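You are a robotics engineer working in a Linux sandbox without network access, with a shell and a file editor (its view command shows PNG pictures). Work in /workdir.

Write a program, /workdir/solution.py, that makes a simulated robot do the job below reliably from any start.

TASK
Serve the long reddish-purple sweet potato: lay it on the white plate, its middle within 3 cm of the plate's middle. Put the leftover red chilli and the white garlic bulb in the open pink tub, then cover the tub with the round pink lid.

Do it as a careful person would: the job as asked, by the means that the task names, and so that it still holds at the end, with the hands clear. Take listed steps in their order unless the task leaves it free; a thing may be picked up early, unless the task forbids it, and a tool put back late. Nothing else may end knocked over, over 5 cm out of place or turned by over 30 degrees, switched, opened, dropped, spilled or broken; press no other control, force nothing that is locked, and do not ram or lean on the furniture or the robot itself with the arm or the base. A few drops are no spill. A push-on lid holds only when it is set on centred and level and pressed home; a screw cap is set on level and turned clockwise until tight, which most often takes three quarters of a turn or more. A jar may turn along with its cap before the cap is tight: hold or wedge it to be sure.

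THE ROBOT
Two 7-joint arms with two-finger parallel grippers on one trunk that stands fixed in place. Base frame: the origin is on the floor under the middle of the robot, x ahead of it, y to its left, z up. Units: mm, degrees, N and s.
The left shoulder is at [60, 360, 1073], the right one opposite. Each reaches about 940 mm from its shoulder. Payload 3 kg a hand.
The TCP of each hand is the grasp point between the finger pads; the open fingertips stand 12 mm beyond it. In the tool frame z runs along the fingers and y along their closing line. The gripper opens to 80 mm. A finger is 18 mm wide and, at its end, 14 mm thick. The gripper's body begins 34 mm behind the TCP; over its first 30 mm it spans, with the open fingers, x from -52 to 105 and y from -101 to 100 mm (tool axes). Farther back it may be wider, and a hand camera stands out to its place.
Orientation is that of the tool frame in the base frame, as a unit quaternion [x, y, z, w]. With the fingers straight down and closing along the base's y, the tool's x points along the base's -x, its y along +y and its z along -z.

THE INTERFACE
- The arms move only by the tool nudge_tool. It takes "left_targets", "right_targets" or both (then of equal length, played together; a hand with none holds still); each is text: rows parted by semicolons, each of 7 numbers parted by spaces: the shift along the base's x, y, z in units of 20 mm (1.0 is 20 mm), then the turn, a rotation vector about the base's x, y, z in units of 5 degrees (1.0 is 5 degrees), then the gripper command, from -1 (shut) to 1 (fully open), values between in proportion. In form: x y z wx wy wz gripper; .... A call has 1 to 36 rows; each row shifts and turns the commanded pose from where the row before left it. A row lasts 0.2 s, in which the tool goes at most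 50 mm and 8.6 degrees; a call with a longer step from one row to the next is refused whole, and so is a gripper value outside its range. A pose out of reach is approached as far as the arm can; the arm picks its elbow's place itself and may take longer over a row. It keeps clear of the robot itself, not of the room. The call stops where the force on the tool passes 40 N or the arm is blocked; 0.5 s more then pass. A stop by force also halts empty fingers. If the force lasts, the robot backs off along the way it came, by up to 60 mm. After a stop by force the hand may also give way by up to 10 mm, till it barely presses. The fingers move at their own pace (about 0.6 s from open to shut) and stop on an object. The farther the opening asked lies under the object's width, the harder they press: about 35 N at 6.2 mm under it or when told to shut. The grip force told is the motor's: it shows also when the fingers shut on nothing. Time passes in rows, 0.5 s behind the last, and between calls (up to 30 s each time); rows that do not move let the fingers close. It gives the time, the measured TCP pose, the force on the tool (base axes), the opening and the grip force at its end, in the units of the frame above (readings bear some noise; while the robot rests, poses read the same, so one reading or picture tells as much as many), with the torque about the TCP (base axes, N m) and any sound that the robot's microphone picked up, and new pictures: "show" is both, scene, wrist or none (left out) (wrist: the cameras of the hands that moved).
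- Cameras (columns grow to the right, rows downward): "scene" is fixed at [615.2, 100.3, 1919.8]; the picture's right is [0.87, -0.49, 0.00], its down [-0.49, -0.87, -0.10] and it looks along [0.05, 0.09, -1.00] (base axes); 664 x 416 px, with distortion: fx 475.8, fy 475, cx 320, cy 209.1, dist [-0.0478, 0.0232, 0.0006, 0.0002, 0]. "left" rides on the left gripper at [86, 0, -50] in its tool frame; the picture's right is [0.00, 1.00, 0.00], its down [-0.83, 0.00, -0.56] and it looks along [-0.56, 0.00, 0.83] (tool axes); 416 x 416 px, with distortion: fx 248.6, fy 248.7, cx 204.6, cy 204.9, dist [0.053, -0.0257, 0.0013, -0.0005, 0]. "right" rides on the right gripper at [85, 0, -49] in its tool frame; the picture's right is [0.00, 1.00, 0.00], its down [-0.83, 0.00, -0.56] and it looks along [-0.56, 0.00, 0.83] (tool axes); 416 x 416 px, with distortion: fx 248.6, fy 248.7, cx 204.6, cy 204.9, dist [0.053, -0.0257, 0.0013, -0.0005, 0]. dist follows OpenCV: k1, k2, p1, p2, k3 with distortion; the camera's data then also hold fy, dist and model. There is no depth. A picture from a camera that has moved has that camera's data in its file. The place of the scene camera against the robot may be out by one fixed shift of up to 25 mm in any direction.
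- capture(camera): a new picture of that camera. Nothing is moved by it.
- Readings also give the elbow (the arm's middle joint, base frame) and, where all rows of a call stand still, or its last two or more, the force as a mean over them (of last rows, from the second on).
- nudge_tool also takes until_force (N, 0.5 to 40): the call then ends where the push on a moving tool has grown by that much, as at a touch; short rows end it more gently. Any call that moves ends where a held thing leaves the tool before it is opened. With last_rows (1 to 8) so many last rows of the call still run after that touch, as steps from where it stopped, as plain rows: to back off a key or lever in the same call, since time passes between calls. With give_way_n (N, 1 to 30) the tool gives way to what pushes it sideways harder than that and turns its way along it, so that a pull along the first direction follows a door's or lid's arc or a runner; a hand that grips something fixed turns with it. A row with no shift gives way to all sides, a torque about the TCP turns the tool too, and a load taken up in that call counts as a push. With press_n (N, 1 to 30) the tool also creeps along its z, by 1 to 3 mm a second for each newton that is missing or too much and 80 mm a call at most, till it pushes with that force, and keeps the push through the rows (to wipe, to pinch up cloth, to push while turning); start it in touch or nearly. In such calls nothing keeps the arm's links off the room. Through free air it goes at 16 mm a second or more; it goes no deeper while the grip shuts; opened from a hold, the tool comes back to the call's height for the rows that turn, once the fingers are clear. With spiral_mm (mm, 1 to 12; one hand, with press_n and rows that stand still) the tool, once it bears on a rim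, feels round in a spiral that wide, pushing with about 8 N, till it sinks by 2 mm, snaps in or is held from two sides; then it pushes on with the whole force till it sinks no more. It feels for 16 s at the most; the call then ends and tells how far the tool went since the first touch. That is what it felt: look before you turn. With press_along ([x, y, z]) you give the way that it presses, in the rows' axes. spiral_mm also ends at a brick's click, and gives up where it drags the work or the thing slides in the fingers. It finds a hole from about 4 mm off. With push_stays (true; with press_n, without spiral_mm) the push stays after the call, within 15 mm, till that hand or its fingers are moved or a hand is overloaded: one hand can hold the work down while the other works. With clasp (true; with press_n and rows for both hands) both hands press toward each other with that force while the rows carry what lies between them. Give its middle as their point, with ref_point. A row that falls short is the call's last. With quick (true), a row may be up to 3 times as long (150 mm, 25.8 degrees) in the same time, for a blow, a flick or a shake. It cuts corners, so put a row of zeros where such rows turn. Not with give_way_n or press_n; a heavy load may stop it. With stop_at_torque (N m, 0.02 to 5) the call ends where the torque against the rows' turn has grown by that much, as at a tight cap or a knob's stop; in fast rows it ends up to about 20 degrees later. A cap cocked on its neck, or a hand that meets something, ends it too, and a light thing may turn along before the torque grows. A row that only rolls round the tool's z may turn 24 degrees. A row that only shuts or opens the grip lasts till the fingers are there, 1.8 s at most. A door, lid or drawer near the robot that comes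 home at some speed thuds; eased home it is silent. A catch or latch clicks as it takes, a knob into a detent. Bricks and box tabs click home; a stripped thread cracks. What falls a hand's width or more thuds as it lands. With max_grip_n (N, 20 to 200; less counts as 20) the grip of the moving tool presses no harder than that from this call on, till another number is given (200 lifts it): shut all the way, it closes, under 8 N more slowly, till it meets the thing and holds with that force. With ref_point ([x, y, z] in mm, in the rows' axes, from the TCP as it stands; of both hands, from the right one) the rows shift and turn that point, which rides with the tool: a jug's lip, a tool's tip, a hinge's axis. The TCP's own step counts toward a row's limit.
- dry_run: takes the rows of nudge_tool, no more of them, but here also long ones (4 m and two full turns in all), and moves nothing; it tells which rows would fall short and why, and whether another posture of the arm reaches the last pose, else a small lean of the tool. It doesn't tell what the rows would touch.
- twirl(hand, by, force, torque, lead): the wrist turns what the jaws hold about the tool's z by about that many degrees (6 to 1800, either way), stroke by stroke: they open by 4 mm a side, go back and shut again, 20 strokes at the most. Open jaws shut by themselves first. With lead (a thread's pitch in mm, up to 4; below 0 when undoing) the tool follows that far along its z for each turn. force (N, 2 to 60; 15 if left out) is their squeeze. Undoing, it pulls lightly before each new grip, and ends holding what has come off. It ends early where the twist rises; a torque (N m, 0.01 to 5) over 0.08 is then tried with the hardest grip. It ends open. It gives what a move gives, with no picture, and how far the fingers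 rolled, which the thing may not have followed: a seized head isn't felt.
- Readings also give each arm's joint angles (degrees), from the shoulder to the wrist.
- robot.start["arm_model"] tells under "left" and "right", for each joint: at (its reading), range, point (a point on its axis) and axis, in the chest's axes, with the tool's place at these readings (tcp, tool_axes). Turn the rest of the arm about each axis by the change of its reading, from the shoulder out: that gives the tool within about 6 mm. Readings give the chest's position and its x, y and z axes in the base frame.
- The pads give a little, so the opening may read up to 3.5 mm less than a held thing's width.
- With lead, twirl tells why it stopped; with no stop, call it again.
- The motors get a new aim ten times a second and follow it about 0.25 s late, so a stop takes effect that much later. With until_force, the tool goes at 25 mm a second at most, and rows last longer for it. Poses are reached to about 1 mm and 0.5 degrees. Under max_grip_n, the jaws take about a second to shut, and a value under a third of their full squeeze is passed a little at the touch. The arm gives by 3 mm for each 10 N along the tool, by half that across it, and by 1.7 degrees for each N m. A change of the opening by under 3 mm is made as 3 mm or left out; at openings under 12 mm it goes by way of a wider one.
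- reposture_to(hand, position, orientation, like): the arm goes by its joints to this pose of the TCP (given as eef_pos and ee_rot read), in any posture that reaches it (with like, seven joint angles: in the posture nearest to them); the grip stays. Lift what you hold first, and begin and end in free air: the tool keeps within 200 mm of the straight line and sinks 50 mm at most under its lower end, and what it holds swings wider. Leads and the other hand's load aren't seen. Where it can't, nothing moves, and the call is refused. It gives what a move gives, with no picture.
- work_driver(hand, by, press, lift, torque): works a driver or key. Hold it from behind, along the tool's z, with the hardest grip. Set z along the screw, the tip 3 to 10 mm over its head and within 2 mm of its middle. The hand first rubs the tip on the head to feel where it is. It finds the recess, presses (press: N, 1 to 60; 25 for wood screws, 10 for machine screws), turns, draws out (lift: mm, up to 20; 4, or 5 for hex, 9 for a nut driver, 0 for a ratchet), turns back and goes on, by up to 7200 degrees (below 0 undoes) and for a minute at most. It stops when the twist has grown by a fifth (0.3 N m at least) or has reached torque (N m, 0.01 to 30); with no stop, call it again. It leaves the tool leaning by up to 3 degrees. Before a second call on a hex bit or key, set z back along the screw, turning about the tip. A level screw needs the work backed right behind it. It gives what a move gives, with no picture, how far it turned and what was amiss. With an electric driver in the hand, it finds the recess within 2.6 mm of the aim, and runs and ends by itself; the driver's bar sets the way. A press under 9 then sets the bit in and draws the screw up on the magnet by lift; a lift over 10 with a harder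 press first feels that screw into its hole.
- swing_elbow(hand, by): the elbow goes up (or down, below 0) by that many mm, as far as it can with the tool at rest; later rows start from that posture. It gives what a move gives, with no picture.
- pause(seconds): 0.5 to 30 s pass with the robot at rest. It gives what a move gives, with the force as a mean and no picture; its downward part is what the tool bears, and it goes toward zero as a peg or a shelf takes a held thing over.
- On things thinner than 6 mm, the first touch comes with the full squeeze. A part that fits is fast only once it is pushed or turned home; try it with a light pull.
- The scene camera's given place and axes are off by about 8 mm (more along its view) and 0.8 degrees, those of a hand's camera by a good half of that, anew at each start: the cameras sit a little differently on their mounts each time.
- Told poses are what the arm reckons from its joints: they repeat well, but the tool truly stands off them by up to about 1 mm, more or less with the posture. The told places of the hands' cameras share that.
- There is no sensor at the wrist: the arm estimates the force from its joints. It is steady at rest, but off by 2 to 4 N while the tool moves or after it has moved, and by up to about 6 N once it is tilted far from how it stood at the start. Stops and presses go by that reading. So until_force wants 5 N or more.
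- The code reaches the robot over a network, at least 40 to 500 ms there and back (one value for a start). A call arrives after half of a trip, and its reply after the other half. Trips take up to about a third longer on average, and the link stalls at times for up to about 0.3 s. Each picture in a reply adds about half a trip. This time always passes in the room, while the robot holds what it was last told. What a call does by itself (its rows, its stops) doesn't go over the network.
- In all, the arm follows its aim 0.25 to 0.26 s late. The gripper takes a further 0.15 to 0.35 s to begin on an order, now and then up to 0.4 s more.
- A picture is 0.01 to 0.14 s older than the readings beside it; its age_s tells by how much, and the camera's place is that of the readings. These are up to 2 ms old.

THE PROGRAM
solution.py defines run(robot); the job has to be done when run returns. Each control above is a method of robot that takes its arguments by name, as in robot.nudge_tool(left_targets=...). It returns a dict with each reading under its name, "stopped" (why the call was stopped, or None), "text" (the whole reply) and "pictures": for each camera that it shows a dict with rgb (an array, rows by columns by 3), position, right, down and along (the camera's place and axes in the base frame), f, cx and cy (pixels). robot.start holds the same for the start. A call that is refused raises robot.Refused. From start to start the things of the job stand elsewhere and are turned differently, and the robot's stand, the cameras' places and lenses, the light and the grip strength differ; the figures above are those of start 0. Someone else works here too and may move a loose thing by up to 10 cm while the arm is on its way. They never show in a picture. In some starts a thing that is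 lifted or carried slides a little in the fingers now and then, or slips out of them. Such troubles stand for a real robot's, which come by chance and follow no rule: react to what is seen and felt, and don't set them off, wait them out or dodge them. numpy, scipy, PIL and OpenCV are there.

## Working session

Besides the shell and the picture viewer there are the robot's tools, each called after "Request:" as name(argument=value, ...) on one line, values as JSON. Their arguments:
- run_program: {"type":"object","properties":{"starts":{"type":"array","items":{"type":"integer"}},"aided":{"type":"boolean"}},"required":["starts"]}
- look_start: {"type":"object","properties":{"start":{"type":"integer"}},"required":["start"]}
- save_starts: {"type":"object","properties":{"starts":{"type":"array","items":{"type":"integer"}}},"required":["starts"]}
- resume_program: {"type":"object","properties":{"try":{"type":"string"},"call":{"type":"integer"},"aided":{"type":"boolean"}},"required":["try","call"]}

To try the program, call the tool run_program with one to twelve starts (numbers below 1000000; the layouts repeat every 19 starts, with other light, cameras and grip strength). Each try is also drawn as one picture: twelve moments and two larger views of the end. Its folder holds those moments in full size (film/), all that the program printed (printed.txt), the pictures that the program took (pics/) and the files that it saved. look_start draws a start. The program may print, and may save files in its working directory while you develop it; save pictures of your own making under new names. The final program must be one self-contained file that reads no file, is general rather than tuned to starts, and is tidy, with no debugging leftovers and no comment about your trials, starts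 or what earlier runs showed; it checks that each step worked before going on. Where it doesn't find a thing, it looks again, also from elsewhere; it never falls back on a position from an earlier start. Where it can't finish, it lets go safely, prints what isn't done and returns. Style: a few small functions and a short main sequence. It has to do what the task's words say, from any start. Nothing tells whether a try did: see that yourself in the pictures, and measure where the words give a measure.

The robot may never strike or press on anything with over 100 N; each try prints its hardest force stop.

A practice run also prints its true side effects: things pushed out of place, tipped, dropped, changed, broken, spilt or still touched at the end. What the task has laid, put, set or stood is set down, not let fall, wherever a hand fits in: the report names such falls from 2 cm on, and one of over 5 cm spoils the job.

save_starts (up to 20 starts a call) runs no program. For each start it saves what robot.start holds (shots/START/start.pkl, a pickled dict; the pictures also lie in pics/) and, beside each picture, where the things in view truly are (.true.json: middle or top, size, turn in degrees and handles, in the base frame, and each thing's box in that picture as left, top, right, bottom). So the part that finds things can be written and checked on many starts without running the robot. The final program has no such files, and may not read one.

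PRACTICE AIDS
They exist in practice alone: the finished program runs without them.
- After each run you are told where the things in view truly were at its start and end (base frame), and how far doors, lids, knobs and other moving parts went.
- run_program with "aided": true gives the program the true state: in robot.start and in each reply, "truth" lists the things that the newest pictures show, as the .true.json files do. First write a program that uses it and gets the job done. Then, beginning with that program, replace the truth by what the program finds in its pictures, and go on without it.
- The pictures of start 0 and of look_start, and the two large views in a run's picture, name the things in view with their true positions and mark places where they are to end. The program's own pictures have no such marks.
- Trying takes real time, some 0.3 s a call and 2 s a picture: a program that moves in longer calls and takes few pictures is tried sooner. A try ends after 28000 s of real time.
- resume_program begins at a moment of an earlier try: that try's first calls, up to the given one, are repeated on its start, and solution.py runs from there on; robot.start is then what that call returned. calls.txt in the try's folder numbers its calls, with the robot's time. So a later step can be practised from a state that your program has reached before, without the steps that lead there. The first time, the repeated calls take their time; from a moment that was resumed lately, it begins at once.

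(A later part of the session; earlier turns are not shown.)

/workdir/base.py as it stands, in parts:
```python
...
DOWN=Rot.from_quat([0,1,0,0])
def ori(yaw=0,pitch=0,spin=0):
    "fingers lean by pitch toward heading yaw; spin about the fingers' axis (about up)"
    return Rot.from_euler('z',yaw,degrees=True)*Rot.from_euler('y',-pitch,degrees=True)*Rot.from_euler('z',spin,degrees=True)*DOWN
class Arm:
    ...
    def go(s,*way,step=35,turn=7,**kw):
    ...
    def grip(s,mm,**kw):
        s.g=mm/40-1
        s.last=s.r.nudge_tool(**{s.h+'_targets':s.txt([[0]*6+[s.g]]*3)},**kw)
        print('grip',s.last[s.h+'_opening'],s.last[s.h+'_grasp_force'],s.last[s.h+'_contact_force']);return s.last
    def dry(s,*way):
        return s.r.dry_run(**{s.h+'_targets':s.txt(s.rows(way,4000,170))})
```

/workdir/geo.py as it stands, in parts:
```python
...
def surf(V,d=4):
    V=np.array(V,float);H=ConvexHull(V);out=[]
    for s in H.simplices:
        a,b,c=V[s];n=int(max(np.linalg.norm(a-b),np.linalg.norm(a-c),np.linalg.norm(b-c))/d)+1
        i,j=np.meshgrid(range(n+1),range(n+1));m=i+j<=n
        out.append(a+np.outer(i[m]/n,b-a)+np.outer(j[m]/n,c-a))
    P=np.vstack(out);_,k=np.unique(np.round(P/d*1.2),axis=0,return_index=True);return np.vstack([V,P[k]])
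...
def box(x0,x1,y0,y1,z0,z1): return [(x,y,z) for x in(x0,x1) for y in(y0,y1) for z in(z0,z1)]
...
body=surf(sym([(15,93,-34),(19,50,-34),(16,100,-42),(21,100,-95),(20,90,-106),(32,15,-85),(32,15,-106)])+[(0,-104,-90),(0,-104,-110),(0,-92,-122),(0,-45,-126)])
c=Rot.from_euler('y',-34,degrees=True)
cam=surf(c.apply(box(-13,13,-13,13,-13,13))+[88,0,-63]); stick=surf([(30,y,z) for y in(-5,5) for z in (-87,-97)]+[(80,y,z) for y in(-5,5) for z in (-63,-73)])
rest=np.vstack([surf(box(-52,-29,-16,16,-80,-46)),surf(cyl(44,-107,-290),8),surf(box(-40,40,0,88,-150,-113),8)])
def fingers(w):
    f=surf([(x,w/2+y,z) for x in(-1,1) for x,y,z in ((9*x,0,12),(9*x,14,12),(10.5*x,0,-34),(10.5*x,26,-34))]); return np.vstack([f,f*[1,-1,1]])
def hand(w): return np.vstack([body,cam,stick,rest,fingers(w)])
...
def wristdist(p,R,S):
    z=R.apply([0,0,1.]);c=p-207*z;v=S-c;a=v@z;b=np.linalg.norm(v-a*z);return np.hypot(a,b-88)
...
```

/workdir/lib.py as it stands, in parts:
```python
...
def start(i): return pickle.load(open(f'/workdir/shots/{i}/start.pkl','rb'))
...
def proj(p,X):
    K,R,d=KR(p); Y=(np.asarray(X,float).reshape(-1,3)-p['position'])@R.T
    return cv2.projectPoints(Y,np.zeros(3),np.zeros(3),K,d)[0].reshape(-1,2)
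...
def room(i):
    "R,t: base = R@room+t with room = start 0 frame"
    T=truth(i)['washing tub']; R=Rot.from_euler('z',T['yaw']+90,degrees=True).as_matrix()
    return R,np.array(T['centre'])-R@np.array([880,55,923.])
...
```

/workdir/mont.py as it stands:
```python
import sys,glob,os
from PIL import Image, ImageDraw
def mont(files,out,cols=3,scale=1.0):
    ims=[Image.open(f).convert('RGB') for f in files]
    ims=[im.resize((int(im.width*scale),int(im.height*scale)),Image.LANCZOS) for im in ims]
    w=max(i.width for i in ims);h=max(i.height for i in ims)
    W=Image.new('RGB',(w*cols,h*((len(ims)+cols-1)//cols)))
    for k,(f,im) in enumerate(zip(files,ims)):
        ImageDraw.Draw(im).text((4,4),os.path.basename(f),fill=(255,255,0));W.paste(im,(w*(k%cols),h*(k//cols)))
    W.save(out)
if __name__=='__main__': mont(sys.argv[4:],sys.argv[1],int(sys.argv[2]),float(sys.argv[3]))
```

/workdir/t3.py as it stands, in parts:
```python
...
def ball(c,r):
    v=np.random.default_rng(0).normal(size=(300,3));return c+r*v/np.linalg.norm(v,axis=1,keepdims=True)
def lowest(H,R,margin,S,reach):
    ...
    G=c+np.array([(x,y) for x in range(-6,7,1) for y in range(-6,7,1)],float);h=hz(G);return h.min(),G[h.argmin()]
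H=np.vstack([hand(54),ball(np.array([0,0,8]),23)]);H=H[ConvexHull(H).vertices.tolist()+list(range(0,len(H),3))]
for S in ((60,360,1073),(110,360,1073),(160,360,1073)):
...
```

Request:
run_program(starts=[14], aided=true)

```text
start 14: the program ran to its end; ended at 80 s after 39 calls; force stops 0; side effects: none; picture: runs/005_start14/film.png
truly, at the start (base frame, mm): sweet potato middle [613.0, 497.0, 880.0], turned 1.0 degrees; plate middle [560.0, 180.0, 871.0], turned -90.0 degrees; chilli middle [522.0, 409.0, 867.0], turned 87.0 degrees; washing tub middle [780.0, 155.0, 923.0], turned -90.0 degrees; garlic middle [725.0, 503.0, 882.0], turned 1.0 degrees; tub lid middle [860.0, 365.0, 882.0], turned -90.0 degrees
truly, at the end (base frame, mm): sweet potato middle [613.0, 497.0, 880.0], turned 1.0 degrees; plate middle [560.0, 180.0, 871.0], turned -90.0 degrees; chilli middle [522.0, 409.0, 867.0], turned 87.0 degrees; washing tub middle [775.0, 149.0, 923.0], turned -90.0 degrees; garlic middle [725.0, 503.0, 882.0], turned 1.0 degrees; tub lid middle [860.0, 365.0, 882.0], turned -90.0 degrees; chopping board middle [825.0, 9.0, 1090.0], turned 180.0 degrees; mug middle [650.0, 363.0, 910.0], turned 60.0 degrees; kitchen roll middle [1048.0, 182.0, 1110.0], turned -90.0 degrees; sieve middle [827.0, 475.0, 1182.0], turned -90.0 degrees; soy sauce bottle middle [1072.0, 50.0, 1125.0], turned -125.0 degrees; fridge freezer door middle [508.0, -468.0, 1265.0], turned to 0.0 degrees (shut 0.0, open 112.0)
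truly, parts that move: fridge freezer door turns from 0 (shut) to 112 (open) degrees: 0 at the start, 0 to 0 on the way, 0 at the end
at [ 280.5 -200.5 1249.2] err [ 0.5 -0.5 -0.8] 0.1 F [-0.1, -0.1, 0.4] q [40.5, -50.5, -2.7, 135.0, -2.0, 95.4, 38.6] el [-83.0, -486.8, 1337.9] op 80.0
grip 54.0 0.1 [1.4, 0.2, 0.1]
at [813.7 119.3 949.8] err [-1.3 -0.7 -0.2] 0.0 F [1.2, -0.8, 0.2] q [9.6, 39.3, 9.5, 91.9, 6.7, 17.3, -125.5] el [317.0, 303.0, 1266.1] op 54.0
PROBE  | 85:0,0 F0 | 80:0,0 F2 | 75:0,0 F2 | 70:0,0 F3 | 65:-1,1 F2 | 63:-1,0 F1 [0.0, 1.4, 0.2] 0
at [ 759.2  175.4 1089.5] err [-0.8  0.4 -0.5] 0.3 F [1.1, -1.1, -1.4] q [1.4, 17.2, 13.8, 105.2, 10.8, 26.4, -129.7] el [229.0, 336.1, 1351.0] op 54.0
tub [779. 155. 860.]
at [809.3 113.6 950.5] err [0.3 0.6 0.5] 0.3 F [0.0, -0.2, -0.8] q [1.3, 40.7, 19.8, 98.7, 3.7, -1.0, -157.3] el [323.9, 326.0, 1262.0] op 54.0
PROBE  | 84:0,0 F2 | 80:0,0 F1 | 75:0,2 F3 | 71:0,1 F2 [-0.1, 2.1, -0.6] 0
at [ 759.   175.1 1090.3] err [0.  0.1 0.3] 0.1 F [0.8, -0.8, -0.1] q [-16.6, 18.6, 34.1, 112.2, 13.7, 9.0, -165.7] el [232.0, 363.1, 1350.9] op 54.0
tub [779. 156. 860.]
at [826.1 131.2 950.2] err [-0.9  0.2  0.2] 0.2 F [1.5, 0.7, 0.0] q [10.7, 41.0, 6.7, 96.2, -1.8, -2.1, -104.4] el [322.9, 301.2, 1258.0] op 54.0
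PROBE  | 85:-2,1 F2 | 80:-2,1 F2 | 78:-2,1 F1 [1.2, 0.8, -0.4] 0
at [ 759.   176.3 1089.1] err [ 0.   0.3 -0.9] 0.3 F [0.4, 0.0, -2.5] q [-0.3, 16.4, 15.9, 113.6, 2.3, 6.1, -109.1] el [224.9, 337.9, 1354.0] op 54.0
tub [777. 156. 860.]
at [779.7 155.9 950.9] err [-0.3 -0.1  0.9] 0.2 F [0.8, -1.4, 1.0] q [20.6, 43.6, -7.1, 71.7, 5.5, 64.9, 13.3] el [323.1, 272.0, 1244.9] op 54.0
PROBE  | 84:0,0 F1 | 80:0,1 F1 | 80:1,0 F2 [1.3, -0.8, 0.6] 0
at [ 756.6  176.4 1089.2] err [-0.4  0.4 -0.8] 0.3 F [1.4, 0.8, 0.4] q [19.8, 33.0, -7.3, 68.8, 4.1, 78.6, 12.8] el [290.1, 287.9, 1292.9] op 54.0
tub [778. 156. 860.]
at [821.  144.4 950.8] err [0.  0.4 0.8] 0.5 F [-0.1, 0.0, -0.1] q [23.4, 39.4, -8.5, 90.2, 18.4, 21.1, 72.6] el [306.9, 266.0, 1265.1] op 54.0
PROBE  | 84:0,0 F1 | 81:0,0 F2 | 75:-1,0 F2 | 70:-2,-3 F1 | 64:-3,-5 F1 | 60:-3,-6 F1 | 55:-3,-7 F2 | 53:-3,-7 F4 | 53:-3,-7 F2 [0.7, 1.3, 0.8] 0
at [ 758.1  177.1 1089. ] err [ 0.1  1.1 -1. ] 0.6 F [0.3, 0.0, -1.1] q [26.9, 17.4, -13.5, 103.6, 13.3, 30.4, 75.6] el [221.0, 299.9, 1350.9] op 54.0
tub [775. 149. 860.]
```

```bash
cd /workdir; grep -E "PROBE|^tub|STOP" runs/*_start14/printed.txt | cut -c1-260
```

```text
PROBE  | 85:0,0 F0 | 80:0,0 F2 | 75:0,0 F2 | 70:0,0 F3 | 65:-1,1 F2 | 63:-1,0 F1 [0.0, 1.4, 0.2] 0
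tub [779. 155. 860.]
PROBE  | 84:0,0 F2 | 80:0,0 F1 | 75:0,2 F3 | 71:0,1 F2 [-0.1, 2.1, -0.6] 0
tub [779. 156. 860.]
PROBE  | 85:-2,1 F2 | 80:-2,1 F2 | 78:-2,1 F1 [1.2, 0.8, -0.4] 0
tub [777. 156. 860.]
PROBE  | 84:0,0 F1 | 80:0,1 F1 | 80:1,0 F2 [1.3, -0.8, 0.6] 0
tub [778. 156. 860.]
PROBE  | 84:0,0 F1 | 81:0,0 F2 | 75:-1,0 F2 | 70:-2,-3 F1 | 64:-3,-5 F1 | 60:-3,-6 F1 | 55:-3,-7 F2 | 53:-3,-7 F4 | 53:-3,-7 F2 [0.7, 1.3, 0.8] 0
tub [775. 149. 860.]
```

```bash
cd /workdir; cat base.py > solution.py; cat >> solution.py <<'E'
def run(robot):
    T={t['name']:t for t in robot.start['truth']}
    C={k:np.array(v['centre']) for k,v in T.items()}
    L=Arm(robot,'left');R=Arm(robot,'right')
    R.go(([400,-50,1250],DOWN),([280,-200,1250],DOWN))
    def get(n): return [t for t in L.last['truth'] if t['name']==n][0]
    def up(p,z): return np.array([p[0],p[1],z])
    key={585:'A',589:'B',603:'C'}[int(C['sweet potato'][0])]
    def place(n,o,xy,h,w):
        c=np.array(get('washing tub')['centre'])*[1,1,0]+[0,0,860];p=c+[xy[0],xy[1],0]
        L.go((up(L.p,1080),L.R),(c+[-60,40,230],ori(-20,20,-45)),(c+[-20,20,230],o),(p+[0,0,190],o),(p+[0,0,100],o),step=25)
        L.go((p+[0,0,h],o),until_force=5,show='wrist');print('KEY',n,'tcp',L.p-c,'held',np.array(get(n)['centre'])-c,get(n)['tilt'],get(n)['foot_top_z'])
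        L.grip(w,show='wrist');print('KEY rest',np.array(get(n)['centre'])-c,get(n)['tilt'])
        L.go((L.p+[0,0,130],o),(c+[-20,20,230],o),(c+[-100,100,230],ori(0,10,-20)),step=20)
    if key!='C':
        p=C['chilli']+[0,22,0];o=ori(-90,0)
        L.grip(40);L.go((up(p,1020),o),(up(p,890),o),step=25);L.go((up(p,865),o),until_force=6)
        L.go((L.p+[0,0,1],o));L.grip(0,max_grip_n=20,show='wrist')
        if key=='A': place('chilli',ori(-30,45,-135),(30,-42),72,24)
        else: place('chilli',ori(-30,40,-115),(38,-42),66,24)
    p=C['garlic'];o=ori(-60,0)
    L.grip(70);L.go((up(L.p,1080),L.R),(up(p,1030),o),(up(p,920),o));L.go((up(p,{'A':886,'B':889,'C':892}[key]),o),step=10);L.grip(0,max_grip_n=20,show='wrist')
    print('KEY grasp',L.p-get('garlic')['centre'],L.last['left_opening'])
    if key=='A': place('garlic',ori(-30,45,-135),(30,-42),72,54)
    if key=='B': place('garlic',ori(-30,33,-105),(35,-35),64,54)
    if key=='C': place('garlic',ori(-20,30,90),(45,-6),56,54)
E
```

```text
(no output)
```

Request:
run_program(starts=[4,10,16], aided=true)

```text
start 4: the program ran to its end; ended at 65 s after 20 calls; force stops 1, the hardest at 69 N; side effects: none; picture: runs/006_start4/film.png
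truly, at the start (base frame, mm): sweet potato middle [585.0, 374.0, 880.0], turned 1.0 degrees; plate middle [560.0, 80.0, 871.0], turned -90.0 degrees; chilli middle [502.0, 288.0, 867.0], turned -90.0 degrees; washing tub middle [780.0, 55.0, 923.0], turned -90.0 degrees; garlic middle [724.0, 403.0, 882.0], turned 1.0 degrees; tub lid middle [860.0, 265.0, 882.0], turned -90.0 degrees; mug middle [650.0, 263.0, 910.0], turned 60.0 degrees; sieve middle [826.0, 375.0, 1182.0], turned -90.0 degrees
truly, at the end (base frame, mm): sweet potato middle [585.0, 374.0, 880.0], turned 1.0 degrees; plate middle [560.0, 80.0, 871.0], turned -90.0 degrees; chilli middle [749.0, 80.0, 871.0], turned -99.0 degrees; washing tub middle [762.0, 55.0, 923.0], turned -92.0 degrees; garlic middle [785.0, 24.0, 886.0], turned -75.0 degrees; tub lid middle [860.0, 265.0, 882.0], turned -90.0 degrees; mug middle [650.0, 263.0, 910.0], turned 60.0 degrees; sieve middle [833.0, 374.0, 1182.0], turned -96.0 degrees; chopping board middle [825.0, -91.0, 1090.0], turned 180.0 degrees; kitchen roll middle [1048.0, 83.0, 1110.0], turned -90.0 degrees; soy sauce bottle middle [1072.0, -50.0, 1125.0], turned -125.0 degrees
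truly, parts that move: corner cupboard door turns from 0 (shut) to 95 (open) degrees: 0 at the start, 0 to 0 on the way, 0 at the end
 3 (right hand): the force on the tool passed its limit at 69 N (the readings are from after the stop); the commanded pose is now the measured one
at [ 377.8  -50.8 1246.8] err [ 97.8 149.2  -3.2] 0.5 F [0.2, 0.4, 0.7] q [38.5, -20.8, 4.7, 114.7, 1.5, 85.7, 43.0] el [28.1, -377.0, 1397.9] op 79.9
grip 40.0 0.0 [0.9, -0.5, 1.5]
at [502.5 309.5 889.2] err [ 0.5 -0.5 -0.8] 0.2 F [1.2, 0.6, 0.3] q [22.9, 1.9, -16.2, 147.8, 1.2, 30.4, -84.4] el [151.9, 346.1, 1386.1] op 40.0
STOPPED stopped in row 1 (left hand): the force on the tool changed by as much as was asked; the commanded pose now lies on the row's line, as far along as the tool got
at [501.8 310.1 872.8] err [-0.2  0.1  7.8] 0.0 F [1.0, -1.4, 0.6] q [22.6, 4.5, -15.8, 148.1, 2.7, 27.7, -85.5] el [164.1, 341.0, 1382.1] op 40.0
at [501.2 309.2 873.8] err [-0.6 -0.9  0. ] 0.2 F [0.9, -0.7, 0.4] q [22.7, 4.2, -15.8, 148.2, 2.5, 27.8, -85.3] el [163.1, 340.9, 1381.7] op 40.0
grip 14.6 18.3 [0.9, -0.7, 0.4]
at [810.4  13.3 960.5] err [0.4 0.3 0.5] 0.5 F [1.8, 0.7, 1.7] q [14.5, 44.9, 11.6, 88.2, -9.5, 2.7, -136.2] el [326.9, 273.8, 1239.9] op 14.6
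at [809.6  12.9 931.6] err [-0.4 -0.1 -0.4] 0.2 F [0.6, 0.0, 2.1] q [15.2, 47.7, 10.7, 87.5, -10.2, 1.0, -135.6] el [333.9, 270.0, 1226.0] op 14.6
KEY chilli tcp [ 29.6 -42.1  71.6] held [ 16. -52.  56.] 45 [880.0, 952.0]
grip 24.7 0.1 [0.6, 0.1, 2.3]
KEY rest [ 17. -46.  11.] 0
at [ 680.9  155.4 1090.3] err [0.9 0.4 0.3] 0.2 F [0.2, 0.2, -0.2] q [39.8, 13.5, -22.8, 101.8, 2.7, 56.2, -3.2] el [193.9, 290.1, 1361.8] op 24.7
grip 70.2 0.1 [0.1, 1.1, 0.7]
at [723.9 403.5 921.1] err [-0.1  0.5  1.1] 0.2 F [1.2, -0.6, -0.6] q [16.3, 31.8, -22.9, 99.3, 15.0, 52.0, -73.1] el [290.7, 325.8, 1302.2] op 70.2
at [723.6 402.8 885. ] err [-0.4 -0.2 -1. ] 0.3 F [0.5, 0.2, 1.5] q [15.3, 34.9, -21.5, 99.9, 16.2, 48.4, -73.8] el [303.1, 324.9, 1288.0] op 70.2
grip 46.3 18.3 [-0.9, 0.6, 4.7]
KEY grasp [-0.4  0.8  2. ] 46.3
at [810.5  14.2 961.6] err [0.5 0.2 1.6] 0.4 F [0.9, -1.9, 1.7] q [18.0, 44.2, 8.4, 88.4, 1.1, 3.0, -144.1] el [321.0, 262.1, 1243.1] op 43.4
at [810.1  13.8 931.6] err [ 0.1 -0.2 -0.4] 0.3 F [1.4, 0.9, 1.6] q [17.9, 47.3, 8.6, 87.8, 0.0, 0.6, -144.3] el [330.0, 260.1, 1227.1] op 43.4
KEY garlic tcp [ 30.1 -42.2  71.6] held [ 34. -44.  66.] 52 [884.0, 968.0]
grip 54.0 0.0 [2.1, 0.6, 0.6]
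KEY rest [ 42. -45.  40.] 14
at [ 679.9  156.  1090.2] err [-0.1  0.   0.2] 0.4 F [1.7, -0.5, 0.5] q [51.2, 14.9, -35.5, 102.1, 6.9, 56.3, -5.6] el [189.0, 275.9, 1361.0] op 54.4

start 10: the program ran to its end; ended at 62 s after 20 calls; force stops 0; side effects: veg was dropped, not set down; chilli was let fall 9 cm into its place; garlic was let fall 3 cm into its place; picture: runs/006_start10/film.png
truly, at the start (base frame, mm): sweet potato middle [589.0, 395.0, 880.0], turned 1.0 degrees; plate middle [560.0, 80.0, 871.0], turned -90.0 degrees; chilli middle [502.0, 288.0, 867.0], turned -90.0 degrees; washing tub middle [780.0, 55.0, 923.0], turned -90.0 degrees; garlic middle [724.0, 403.0, 882.0], turned 1.0 degrees; tub lid middle [860.0, 265.0, 882.0], turned -90.0 degrees; chopping board middle [825.0, -91.0, 1090.0], turned 180.0 degrees; sieve middle [826.0, 375.0, 1182.0], turned -90.0 degrees; mug middle [650.0, 263.0, 910.0], turned 60.0 degrees
truly, at the end (base frame, mm): sweet potato middle [589.0, 395.0, 880.0], turned 1.0 degrees; plate middle [560.0, 80.0, 871.0], turned -90.0 degrees; chilli middle [741.0, 56.0, 871.0], turned -86.0 degrees; washing tub middle [780.0, 55.0, 923.0], turned -91.0 degrees; garlic middle [822.0, 13.0, 886.0], turned -75.0 degrees; tub lid middle [860.0, 265.0, 882.0], turned -90.0 degrees; mug middle [650.0, 263.0, 910.0], turned 60.0 degrees; sieve middle [833.0, 374.0, 1182.0], turned -96.0 degrees; chopping board middle [825.0, -91.0, 1090.0], turned 180.0 degrees; kitchen roll middle [1048.0, 83.0, 1110.0], turned -90.0 degrees; soy sauce bottle middle [1072.0, -50.0, 1125.0], turned -125.0 degrees
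truly, parts that move: corner cupboard door turns from 0 (shut) to 95 (open) degrees: 0 at the start, 0 to 0 on the way, 0 at the end
F [0.9, 2.0, 0.4] q [35.5, 3.4, 1.9, 91.7, 0.1, 85.3, 37.0] el [140.9, -298.9, 1383.9] op 79.9
grip 40.0 0.0 [-0.2, 0.7, -1.8]
at [501.9 310.  889.5] err [-0.1  0.  -0.5] 0.2 F [0.5, 0.4, 0.2] q [13.8, 1.7, -7.2, 147.9, 0.5, 30.6, -83.9] el [151.0, 347.8, 1386.0] op 40.0
STOPPED stopped in row 1 (left hand): the force on the tool changed by as much as was asked; the commanded pose now lies on the row's line, as far along as the tool got
at [502.  310.1 872.7] err [0.  0.1 7.7] 0.2 F [0.5, 1.4, -0.4] q [13.6, 4.4, -7.0, 148.0, 1.2, 27.8, -84.5] el [164.8, 344.9, 1381.8] op 40.0
at [501.8 309.8 873.7] err [-0.2 -0.3  0. ] 0.5 F [0.6, 1.7, -1.1] q [13.7, 4.0, -7.0, 148.5, 1.0, 27.0, -84.2] el [162.9, 345.1, 1382.2] op 40.0
grip 14.8 18.9 [-0.9, 1.0, -0.5]
at [717.4  94.6 978.7] err [-100.6   81.6   18.7] 78.4 F [-0.8, -0.4, -0.3] q [-31.4, 49.2, 66.7, 98.3, -58.9, 52.2, -14.3] el [322.0, 430.8, 1255.0] op 14.4
STOPPED stopped in row 3 (left hand): the force on the tool changed by as much as was asked; the commanded pose now lies on the row's line, as far along as the tool got
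at [735.4  80.4 971.8] err [-82.6  67.4  45.8] 64.6 F [-0.5, 0.6, 1.7] q [-28.7, 51.9, 65.3, 95.8, -65.6, 49.5, -23.6] el [332.9, 424.0, 1241.0] op 14.4
KEY chilli tcp [-44.6  25.4 111.8] held [-40.   3. 110.] 21 [952.0, 989.0]
grip 24.5 0.1 [-0.7, 0.1, 1.2]
KEY rest [-39.   1.  11.] 0
at [ 680.4  154.8 1087. ] err [ 0.4 -0.2 -3. ] 0.4 F [-1.2, 0.7, -0.5] q [-41.5, 32.5, 73.3, 99.7, -39.3, 65.5, 22.2] el [254.0, 427.0, 1327.0] op 24.5
grip 69.8 0.0 [-1.0, 0.8, -0.4]
at [724.7 403.  920.6] err [0.7 0.  0.6] 0.2 F [0.7, 0.5, 0.3] q [-54.7, 53.7, 65.6, 96.0, -52.8, 66.8, -34.9] el [280.2, 541.2, 1233.1] op 69.8
at [724.  402.1 889.3] err [ 0.  -0.9  0.3] 0.2 F [0.6, -0.1, 0.5] q [-53.4, 55.4, 62.9, 96.6, -54.5, 64.0, -34.0] el [286.9, 541.8, 1221.0] op 69.8
grip 44.3 17.3 [0.1, -1.2, 3.3]
KEY grasp [1.  0.1 7.3] 44.3
at [814.3  18.6 959.7] err [-0.7 -0.4 -0.3] 0.4 F [-1.8, 0.4, -0.3] q [-19.9, 74.3, 73.7, 74.9, -84.8, 48.4, -77.4] el [379.3, 391.0, 1136.0] op 40.7
at [815.6  20.  924.6] err [0.6 1.  0.6] 0.2 F [-1.3, -0.3, 0.9] q [-19.0, 76.0, 70.7, 74.4, -86.4, 45.5, -76.5] el [381.0, 388.0, 1123.1] op 40.7
KEY garlic tcp [ 35.6 -34.   64.6] held [ 41. -36.  54.] 53 [871.0, 956.0]
grip 53.6 0.0 [-1.1, 0.7, 1.6]
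KEY rest [ 42. -41.  26.] 14
at [ 679.7  153.9 1090.1] err [-0.3 -0.1  0.1] 0.6 F [-0.3, 0.1, -0.2] q [-45.2, 44.8, 84.6, 98.4, -52.8, 73.6, 29.1] el [279.0, 463.8, 1292.0] op 53.6

start 16: the program ran to its end; ended at 34 s after 10 calls; force stops 1, the hardest at 63 N; side effects: none; picture: runs/006_start16/film.png
truly, at the start (base frame, mm): sweet potato middle [603.0, 385.0, 880.0], turned 1.0 degrees; plate middle [560.0, 80.0, 871.0], turned -90.0 degrees; chilli middle [540.0, 267.0, 867.0], turned 116.0 degrees; washing tub middle [780.0, 55.0, 923.0], turned -90.0 degrees; garlic middle [725.0, 403.0, 882.0], turned 1.0 degrees; tub lid middle [860.0, 265.0, 882.0], turned -90.0 degrees; sieve middle [827.0, 375.0, 1182.0], turned -90.0 degrees; mug middle [650.0, 263.0, 910.0], turned 60.0 degrees
truly, at the end (base frame, mm): sweet potato middle [603.0, 385.0, 880.0], turned 1.0 degrees; plate middle [560.0, 80.0, 871.0], turned -90.0 degrees; chilli middle [540.0, 267.0, 867.0], turned 116.0 degrees; washing tub middle [779.0, 54.0, 923.0], turned -90.0 degrees; garlic middle [831.0, 53.0, 886.0], turned 131.0 degrees; tub lid middle [860.0, 265.0, 882.0], turned -90.0 degrees; mug middle [650.0, 263.0, 910.0], turned 60.0 degrees; sieve middle [830.0, 374.0, 1182.0], turned -93.0 degrees; chopping board middle [825.0, -91.0, 1090.0], turned 180.0 degrees; kitchen roll middle [1048.0, 82.0, 1110.0], turned -90.0 degrees; soy sauce bottle middle [1072.0, -50.0, 1125.0], turned -125.0 degrees
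STOPPED stopped in row 4 (right hand): the force on the tool passed its limit at 63 N (the readings are from after the stop); the commanded pose is now the measured one
at [ 378.6  -45.5 1240.3] err [ 98.6 154.5  -9.7] 0.3 F [-0.3, -1.2, 0.6] q [38.2, -20.0, 5.4, 114.8, 1.7, 85.1, 43.2] el [31.1, -373.2, 1398.0] op 79.9
grip 70.0 0.0 [0.3, 0.0, 0.0]
at [724.6 403.  919.8] err [-0.4  0.  -0.2] 0.3 F [1.6, -0.5, 0.4] q [-0.2, 29.9, -4.0, 99.5, 2.4, 50.7, -65.4] el [289.0, 366.0, 1305.9] op 70.0
at [724.7 402.3 891.7] err [-0.3 -0.7 -0.3] 0.3 F [0.8, 0.1, 0.2] q [-0.5, 32.3, -3.6, 100.0, 2.9, 47.7, -65.3] el [298.1, 367.2, 1295.9] op 70.0
grip 43.9 17.9 [0.9, 0.5, 2.1]
KEY grasp [ 0.7 -0.7  9.7] 43.9
at [824.8  49.8 960.2] err [-0.2  0.8  0.2] 0.3 F [1.4, -0.3, -0.9] q [31.9, 45.4, -12.5, 78.8, 13.7, 27.0, 85.1] el [307.9, 225.9, 1237.9] op 43.2
at [825.   49.2 916.7] err [0.  0.2 0.7] 0.4 F [2.4, 0.1, -0.1] q [31.0, 49.3, -11.1, 78.7, 14.5, 23.2, 83.8] el [318.9, 222.9, 1218.0] op 43.2
KEY garlic tcp [45.  -5.8 56.7] held [51. -9. 47.] 22 [872.0, 941.0]
grip 54.1 0.1 [2.5, -0.1, -0.2]
KEY rest [51. -2. 26.] 20
at [ 680.   154.5 1089.7] err [ 0.  -0.5 -0.3] 0.4 F [1.6, 0.5, 0.6] q [24.0, 12.4, -5.5, 102.4, -2.1, 55.6, -0.2] el [198.1, 306.9, 1364.1] op 54.1
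```

```bash
cd /workdir; for d in $(ls -d runs/* | tail -3); do echo $d; grep -E "KEY|STOP" $d/printed.txt | cut -c1-120; done
```

```text
runs/006_start10
STOPPED stopped in row 2 (right hand): the arm was blocked; the commanded pose is now the measured one
STOPPED stopped in row 1 (left hand): the force on the tool changed by as much as was asked; the commanded pose now lies
STOPPED stopped in row 3 (left hand): the force on the tool changed by as much as was asked; the commanded pose now lies
KEY chilli tcp [-44.6  25.4 111.8] held [-40.   3. 110.] 21 [952.0, 989.0]
KEY rest [-39.   1.  11.] 0
KEY grasp [1.  0.1 7.3] 44.3
KEY garlic tcp [ 35.6 -34.   64.6] held [ 41. -36.  54.] 53 [871.0, 956.0]
KEY rest [ 42. -41.  26.] 14
runs/006_start16
STOPPED stopped in row 4 (right hand): the force on the tool passed its limit at 63 N (the readings are from after the s
KEY grasp [ 0.7 -0.7  9.7] 43.9
KEY garlic tcp [45.  -5.8 56.7] held [51. -9. 47.] 22 [872.0, 941.0]
KEY rest [51. -2. 26.] 20
runs/006_start4
STOPPED stopped in row 3 (right hand): the force on the tool passed its limit at 69 N (the readings are from after the s
STOPPED stopped in row 1 (left hand): the force on the tool changed by as much as was asked; the commanded pose now lies
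KEY chilli tcp [ 29.6 -42.1  71.6] held [ 16. -52.  56.] 45 [880.0, 952.0]
KEY rest [ 17. -46.  11.] 0
KEY grasp [-0.4  0.8  2. ] 46.3
KEY garlic tcp [ 30.1 -42.2  71.6] held [ 34. -44.  66.] 52 [884.0, 968.0]
KEY rest [ 42. -45.  40.] 14
```

```bash
cd /workdir; cat base.py > solution.py; cat >> solution.py <<'E'
def run(robot):
    T={t['name']:t for t in robot.start['truth']}
    C={k:np.array(v['centre']) for k,v in T.items()}
    L=Arm(robot,'left');R=Arm(robot,'right')
    def get(n):
        t=[t for t in L.last['truth'] if t['name']==n]
        return (t[0]['centre'],t[0]['yaw'],t[0]['tilt']) if t else None
    def up(p,z): return np.array([p[0],p[1],z])
    R.go(([280,R.p[1],1250],DOWN),([250,-250,1250],DOWN))
    L.grip(44)
    L.go(([600,300,1150],ori(0,10,-90)),([720,280,1150],ori(-6,36,-180)),show='both')
    p=up(C['tub lid'],902)
    for t in (30,32,33,34,35,36,38):
        o=ori(-6,t,-180);print(t,L.dry((p+[-60,6,100],o),(p,o))['text'][:150])
    o=ori(-6,36,-180);z=o.apply([0,0,1.]);p=p-3*z
    L.go((p+[-60,6,120],o),show='wrist');L.go((p-50*z,o),step=15,show='wrist');L.go((p,o),until_force=6,show='both');print('KEY',get('tub lid'),get('mug'))
    L.grip(0,max_grip_n=40,show='wrist');print('KEY',get('tub lid'))
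    L.go((p+[-3,2,12],o),(p+[-25,12,25],o),step=6,show='wrist');print('KEY',get('tub lid'))
    L.go((p+[-30,12,110],o),(p+[-80,0,150],o),step=15,show='wrist');print('KEY',get('tub lid'),get('sieve'))
    o2=ori(-20,36,-180);q=up(C['washing tub'],902)-3*o2.apply([0,0,1.])+[0,3,0]
    L.go((q+[0,0,150],o2),step=15,show='both');print('KEY',get('tub lid'))
    L.go((q+[0,0,100],o2),until_force=6,show='wrist');print('KEY',get('tub lid'));L.grip(44)
    L.go((L.p+[-50,20,80],o2),([600,300,1150],ori(0,10,-150)),show='both');print('KEY',get('tub lid'))
E
```

```text
(no output)
```

Request:
run_program(starts=[2], aided=true)

```text
start 2: the program ran to its end; ended at 37 s after 20 calls; force stops 0; side effects: none; picture: runs/007_start2/film.png
truly, at the start (base frame, mm): sweet potato middle [685.0, 401.0, 880.0], turned 1.0 degrees; plate middle [660.0, 80.0, 871.0], turned -90.0 degrees; chilli middle [593.0, 244.0, 867.0], turned 5.0 degrees; washing tub middle [880.0, 55.0, 923.0], turned -90.0 degrees; garlic middle [825.0, 403.0, 882.0], turned 1.0 degrees; tub lid middle [960.0, 265.0, 882.0], turned -90.0 degrees
truly, at the end (base frame, mm): sweet potato middle [685.0, 401.0, 880.0], turned 1.0 degrees; plate middle [660.0, 80.0, 871.0], turned -90.0 degrees; chilli middle [593.0, 244.0, 867.0], turned 5.0 degrees; washing tub middle [880.0, 55.0, 923.0], turned -90.0 degrees; garlic middle [825.0, 403.0, 882.0], turned 1.0 degrees; tub lid middle [995.0, 317.0, 882.0], turned -90.0 degrees; mug middle [750.0, 263.0, 910.0], turned 60.0 degrees; sieve middle [927.0, 375.0, 1182.0], turned -90.0 degrees
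at [ 249.4 -249.5 1250.2] err [-0.6  0.5  0.2] 0.2 F [0.9, 0.5, -1.0] q [33.9, -59.7, -1.9, 138.8, -1.5, 100.8, 32.7] el [-129.9, -490.8, 1303.9] op 79.9
grip 44.0 0.0 [-0.5, 0.3, 0.4]
at [ 720.8  280.4 1149.9] err [ 0.8  0.4 -0.1] 0.1 F [-1.9, 0.3, 0.2] q [19.5, 3.0, -12.7, 116.8, -0.1, 24.3, -178.9] el [157.1, 345.1, 1384.0] op 44.0
30 left hand would fall short: row 2 (row 2: the arm is stretched; short by 11.0 mm and 0.0 degrees; no clear posture reaches the last pose from here)
32 every row is in reach
33 every row is in reach
34 every row is in reach
35 every row is in reach
36 every row is in reach
38 every row is in reach
at [ 897.8  271.2 1024.1] err [-0.4  0.  -0.3] 0.2 F [0.3, 0.4, -0.4] q [12.7, 42.5, -8.7, 76.4, 10.3, 25.8, -185.5] el [330.1, 312.1, 1251.1] op 44.0
at [929.6 268.  946.1] err [ 0.6 -0.3  1.2] 0.4 F [-0.6, 1.8, 1.6] q [10.2, 56.1, -6.2, 64.0, 9.7, 24.2, -184.9] el [365.0, 314.1, 1181.1] op 44.0
at [958.6 264.9 903.3] err [ 0.4 -0.3 -1.1] 0.2 F [-2.2, 1.0, -1.6] q [8.9, 71.5, -6.2, 41.9, 8.1, 31.0, -182.8] el [383.0, 318.9, 1096.0] op 44.0
KEY ([995.0, 317.0, 882.0], -90.0, 0) ([750.0, 263.0, 910.0], 60.0, 0)
grip 0.0 33.1 [-1.4, 0.8, 1.2]
KEY ([995.0, 317.0, 882.0], -90.0, 0)
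at [932.8 277.4 929.2] err [-0.4  0.2 -0.2] 0.0 F [-0.3, 0.0, -1.2] q [10.1, 58.2, -7.1, 62.8, 11.6, 23.4, -186.9] el [369.1, 314.9, 1169.9] op 0.0
KEY ([995.0, 317.0, 882.0], -90.0, 0)
at [ 878.1  265.8 1053.6] err [-0.1  0.6 -0.8] 0.2 F [-0.2, 1.7, -1.3] q [14.4, 36.6, -9.7, 82.0, 9.7, 25.9, -184.9] el [308.8, 309.9, 1277.9] op 0.0
KEY ([995.0, 317.0, 882.0], -90.0, 0) ([927.0, 375.0, 1182.0], -90.0, 8)
at [ 877.2   58.9 1056.1] err [-1.1  0.3  1.7] 0.4 F [-1.6, 0.1, -1.0] q [23.4, 47.8, -5.0, 62.2, 5.4, 34.1, -182.6] el [328.0, 252.0, 1225.0] op 0.0
KEY ([995.0, 317.0, 882.0], -90.0, 0)
at [ 878.8   58.1 1004.8] err [ 0.5 -0.5  0.4] 0.3 F [-3.1, 0.0, 0.7] q [22.8, 50.8, -4.0, 64.4, 5.1, 28.7, -182.2] el [336.1, 250.0, 1209.1] op 0.0
KEY ([995.0, 317.0, 882.0], -90.0, 0)
grip 44.0 0.0 [-3.2, 0.4, 0.3]
at [ 601.1  299.  1149.6] err [ 1.1 -1.  -0.4] 0.1 F [-1.3, 0.8, 0.0] q [24.9, -9.1, -17.2, 119.5, -4.6, 59.4, -140.3] el [96.1, 369.9, 1396.9] op 44.0
KEY ([995.0, 317.0, 882.0], -90.0, 0)
```

```bash
cd /workdir; d=$(ls -d runs/* | tail -1); head -20 $d/printed.txt | cut -c1-190; python3 mont.py v/m.png 4 0.8 $(ls $d/pics/*left.png | grep -v 000_ | head -8)
```

```text
at [ 249.4 -249.5 1250.2] err [-0.6  0.5  0.2] 0.2 F [0.9, 0.5, -1.0] q [33.9, -59.7, -1.9, 138.8, -1.5, 100.8, 32.7] el [-129.9, -490.8, 1303.9] op 79.9
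grip 44.0 0.0 [-0.5, 0.3, 0.4]
at [ 720.8  280.4 1149.9] err [ 0.8  0.4 -0.1] 0.1 F [-1.9, 0.3, 0.2] q [19.5, 3.0, -12.7, 116.8, -0.1, 24.3, -178.9] el [157.1, 345.1, 1384.0] op 44.0
30 left hand would fall short: row 2 (row 2: the arm is stretched; short by 11.0 mm and 0.0 degrees; no clear posture reaches the last pose from here)
32 every row is in reach
33 every row is in reach
34 every row is in reach
35 every row is in reach
36 every row is in reach
38 every row is in reach
at [ 897.8  271.2 1024.1] err [-0.4  0.  -0.3] 0.2 F [0.3, 0.4, -0.4] q [12.7, 42.5, -8.7, 76.4, 10.3, 25.8, -185.5] el [330.1, 312.1, 1251.1] op 44.0
at [929.6 268.  946.1] err [ 0.6 -0.3  1.2] 0.4 F [-0.6, 1.8, 1.6] q [10.2, 56.1, -6.2, 64.0, 9.7, 24.2, -184.9] el [365.0, 314.1, 1181.1] op 44.0
at [958.6 264.9 903.3] err [ 0.4 -0.3 -1.1] 0.2 F [-2.2, 1.0, -1.6] q [8.9, 71.5, -6.2, 41.9, 8.1, 31.0, -182.8] el [383.0, 318.9, 1096.0] op 44.0
KEY ([995.0, 317.0, 882.0], -90.0, 0) ([750.0, 263.0, 910.0], 60.0, 0)
grip 0.0 33.1 [-1.4, 0.8, 1.2]
KEY ([995.0, 317.0, 882.0], -90.0, 0)
at [932.8 277.4 929.2] err [-0.4  0.2 -0.2] 0.0 F [-0.3, 0.0, -1.2] q [10.1, 58.2, -7.1, 62.8, 11.6, 23.4, -186.9] el [369.1, 314.9, 1169.9] op 0.0
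KEY ([995.0, 317.0, 882.0], -90.0, 0)
at [ 878.1  265.8 1053.6] err [-0.1  0.6 -0.8] 0.2 F [-0.2, 1.7, -1.3] q [14.4, 36.6, -9.7, 82.0, 9.7, 25.9, -184.9] el [308.8, 309.9, 1277.9] op 0.0
KEY ([995.0, 317.0, 882.0], -90.0, 0) ([927.0, 375.0, 1182.0], -90.0, 8)
```

View /workdir/v/m.png

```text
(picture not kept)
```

```bash
cd /workdir; cat > t4.py <<'E'
from geo import *
def cl(P):
    r=np.hypot(P[:,0]*105/102.5,P[:,1]*105/108);z=P[:,2]
    inner=(79.5+(103-79.5)*np.minimum(z,126)/126-r)*.983
    return np.where(z>126,np.hypot(np.maximum(inner,0),z-126),np.maximum(inner,z-126))
parts={'body+':body[body[:,1]>0],'body-':body[body[:,1]<0],'cam':cam,'stick':stick,'rest':rest,'fing':fingers(54)}
for o,p in ((ori(-30,33,-105),(35,-36,63)),(ori(-30,45,-135),(30,-43,71)),(ori(-20,45,-100),(49,-26,78)),(ori(0,0,0),(2,0,80)),(ori(-20,30,90),(44,-12,76)),(ori(-20,30,90),(45,-9,70)),(ori(-20,30,90),(46,-7,64)),(ori(-20,30,90),(46,-5,53))):
    s=''
    for k,P in parts.items():
        Q=o.apply(P)+p;d=cl(Q);i=d.argmin()
        if d[i]<8:s+=f' {k} {d[i]:.1f} {P[i].round()}z{Q[i,2]:.0f}'
    print(p,s)
S=np.array([60,360,1073])
for t in (30,32,33): print(t,wristdist(np.array([960,265,902]),ori(-6,t,-180),S))
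print(wristdist(np.array([958.6,264.9,903.3]),ori(-6,36,-180),S))
E
python3 t4.py
```

```text
(35, -36, 63)  body+ 5.2 [-17.  77. -35.]z130 body- 1.0 [   0. -104. -110.]z101 cam 7.7 [106. -13. -67.]z127 fing 1.5 [-9. 41. 12.]z73
(30, -43, 71)  body+ 1.5 [-16.  80. -35.]z127 body- 2.1 [   0. -104. -110.]z97 fing 3.8 [-9. 41. 12.]z79
(49, -26, 78)  body- -2.1 [   0. -104. -110.]z83 cam 5.7 [106. -13. -67.]z129 fing 2.9 [-9. 41. 12.]z97
(2, 0, 80)  body+ 3.2 [-16. 100. -42.]z122 body- 3.2 [ -16. -100.  -42.]z122
(44, -12, 76)  body+ 6.9 [-21. 100. -95.]z108 cam 3.1 [106.  13. -67.]z127 rest 6.8 [ -40.   88. -113.]z130 fing 5.6 [ -9. -41.  12.]z86
(45, -9, 70)  body+ 5.0 [-21. 100. -95.]z102 cam 5.0 [106.  13. -67.]z121 rest 3.5 [ -40.   88. -119.]z129 fing 4.0 [ -9. -41.  12.]z80
(46, -7, 64)  body+ 3.5 [-21. 100. -95.]z96 body- 6.6 [-14. -75. -34.]z131 cam 6.1 [106.  13. -67.]z115 rest 0.2 [ -40.   88. -119.]z123 fing 2.2 [ -9. -41.  12.]z74
(46, -5, 53)  body+ 0.3 [-21. 100. -95.]z85 body- -1.7 [-13. -84. -34.]z124 cam 5.9 [106.  13. -67.]z104 rest -4.9 [ -40.   88. -125.]z118 fing 0.4 [ -9. -41.  12.]z63
30 726.1694589338019
32 721.9063608192037
33 719.8848998065492
712.7985016569164
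```

```bash
cd /workdir; python3 - <<'E'
s=open('geo.py').read()
s=s.replace("cam=surf(c.apply(box(-13,13,-13,13,-13,13))+[88,0,-63])","cam=surf(c.apply(box(-16,16,-16,16,-16,16))+[89,0,-63])")
s=s.replace("surf(box(-40,40,0,88,-150,-113),8)","surf([(x*sx,y,z) for sx in(1,-1) for x,y in((42,0),(38,72),(24,88)) for z in(-113,-145)],8)")
open('geo.py','w').write(s)
s=open('t3.py').read()
s=s[:s.index('H=np.vstack')]+'''
H=np.vstack([hand(56),ball(np.array([0,0,10]),23)]);H=H[ConvexHull(H).vertices.tolist()+list(range(0,len(H),4))]
for S in ((60,360,1073),(110,360,1073)):
  S=np.array(S)-[880,55,860];az=np.degrees(np.arctan2(-S[1],-S[0]))
  for sps in (range(-150,-80,10),range(80,150,10)):
    res=[]
    for d in (-40,-30,-20,-10,0,10,20):
      for t in range(24,46,3):
        for sp in sps:
            R=ori(az+d,t,sp)
            if wristdist(np.array([0,0,70]),R,S)>716+10: continue
            h,xy=lowest(H,R,1.5,S,716);res.append((round(h),d,t,sp,xy))
    res.sort(key=lambda r:r[0]);print(S,*res[:6],sep='\\n   ')
'''
open('t3.py','w').write(s)
E
time python3 t3.py
```

```text
[-820  305  213]
   (65, -40, 45, -130, array([  3., -53.]))
   (65, -30, 45, -130, array([ 12., -52.]))
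   (65, -20, 45, -130, array([ 27., -47.]))
   (66, -40, 33, -120, array([-10., -48.]))
   (66, -40, 39, -120, array([ -1., -52.]))
   (66, -40, 42, -130, array([  1., -51.]))
[-820  305  213]
   (69, 20, 36, 130, array([39., 26.]))
   (73, 20, 33, 130, array([35., 30.]))
   (73, 20, 39, 140, array([41., 14.]))
   (74, 0, 39, 140, array([44., 10.]))
   (74, 10, 36, 130, array([42., 21.]))
   (74, 10, 39, 140, array([42., 11.]))
[-770  305  213]
   (58, -40, 30, -100, array([  8., -47.]))
   (59, -40, 33, -110, array([  6., -48.]))
   (59, -40, 36, -110, array([ 10., -50.]))
   (59, -30, 30, -100, array([ 15., -47.]))
   (59, -30, 33, -110, array([ 16., -46.]))
   (59, -20, 33, -110, array([ 27., -41.]))
[-770  305  213]
   (57, -40, 30, 90, array([ 34., -32.]))
   (57, -30, 30, 90, array([ 39., -26.]))
   (58, -40, 30, 100, array([ 32., -30.]))
   (58, -30, 30, 100, array([ 36., -24.]))
   (59, -40, 27, 90, array([ 32., -30.]))
   (59, -40, 30, 110, array([ 26., -31.]))
real	0m27.052s
user	0m21.274s
sys	0m5.978s
```

```bash
cd /workdir; cat > t5.py <<'E'
from lib import *
W=[]
for i in (0,3,7,8,10,12,15,16,18,6,13,5):
    p=start(i)['pictures']['scene'];R,t=room(i)
    X,Y=np.meshgrid(np.arange(1200,300,-3.),np.arange(750,-350,-3.),indexing='ij')
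    uv=proj(p,np.c_[X.ravel(),Y.ravel(),np.full(X.size,860)]@R.T+t).reshape(*X.shape,2).astype(np.float32)
    im=cv2.remap(p['rgb'],uv[...,0],uv[...,1],cv2.INTER_LINEAR)
    cv2.circle(im,(int((750+104)/3),int((1200-543)/3)),3,(0,255,0),-1);cv2.putText(im,str(i),(5,15),0,.5,(255,255,0))
    W.append(im)
Image.fromarray(np.vstack([np.hstack(W[k:k+4]) for k in (0,4,8)])).save('v/m.png')
E
python3 t5.py
```

```text
(no output)
```

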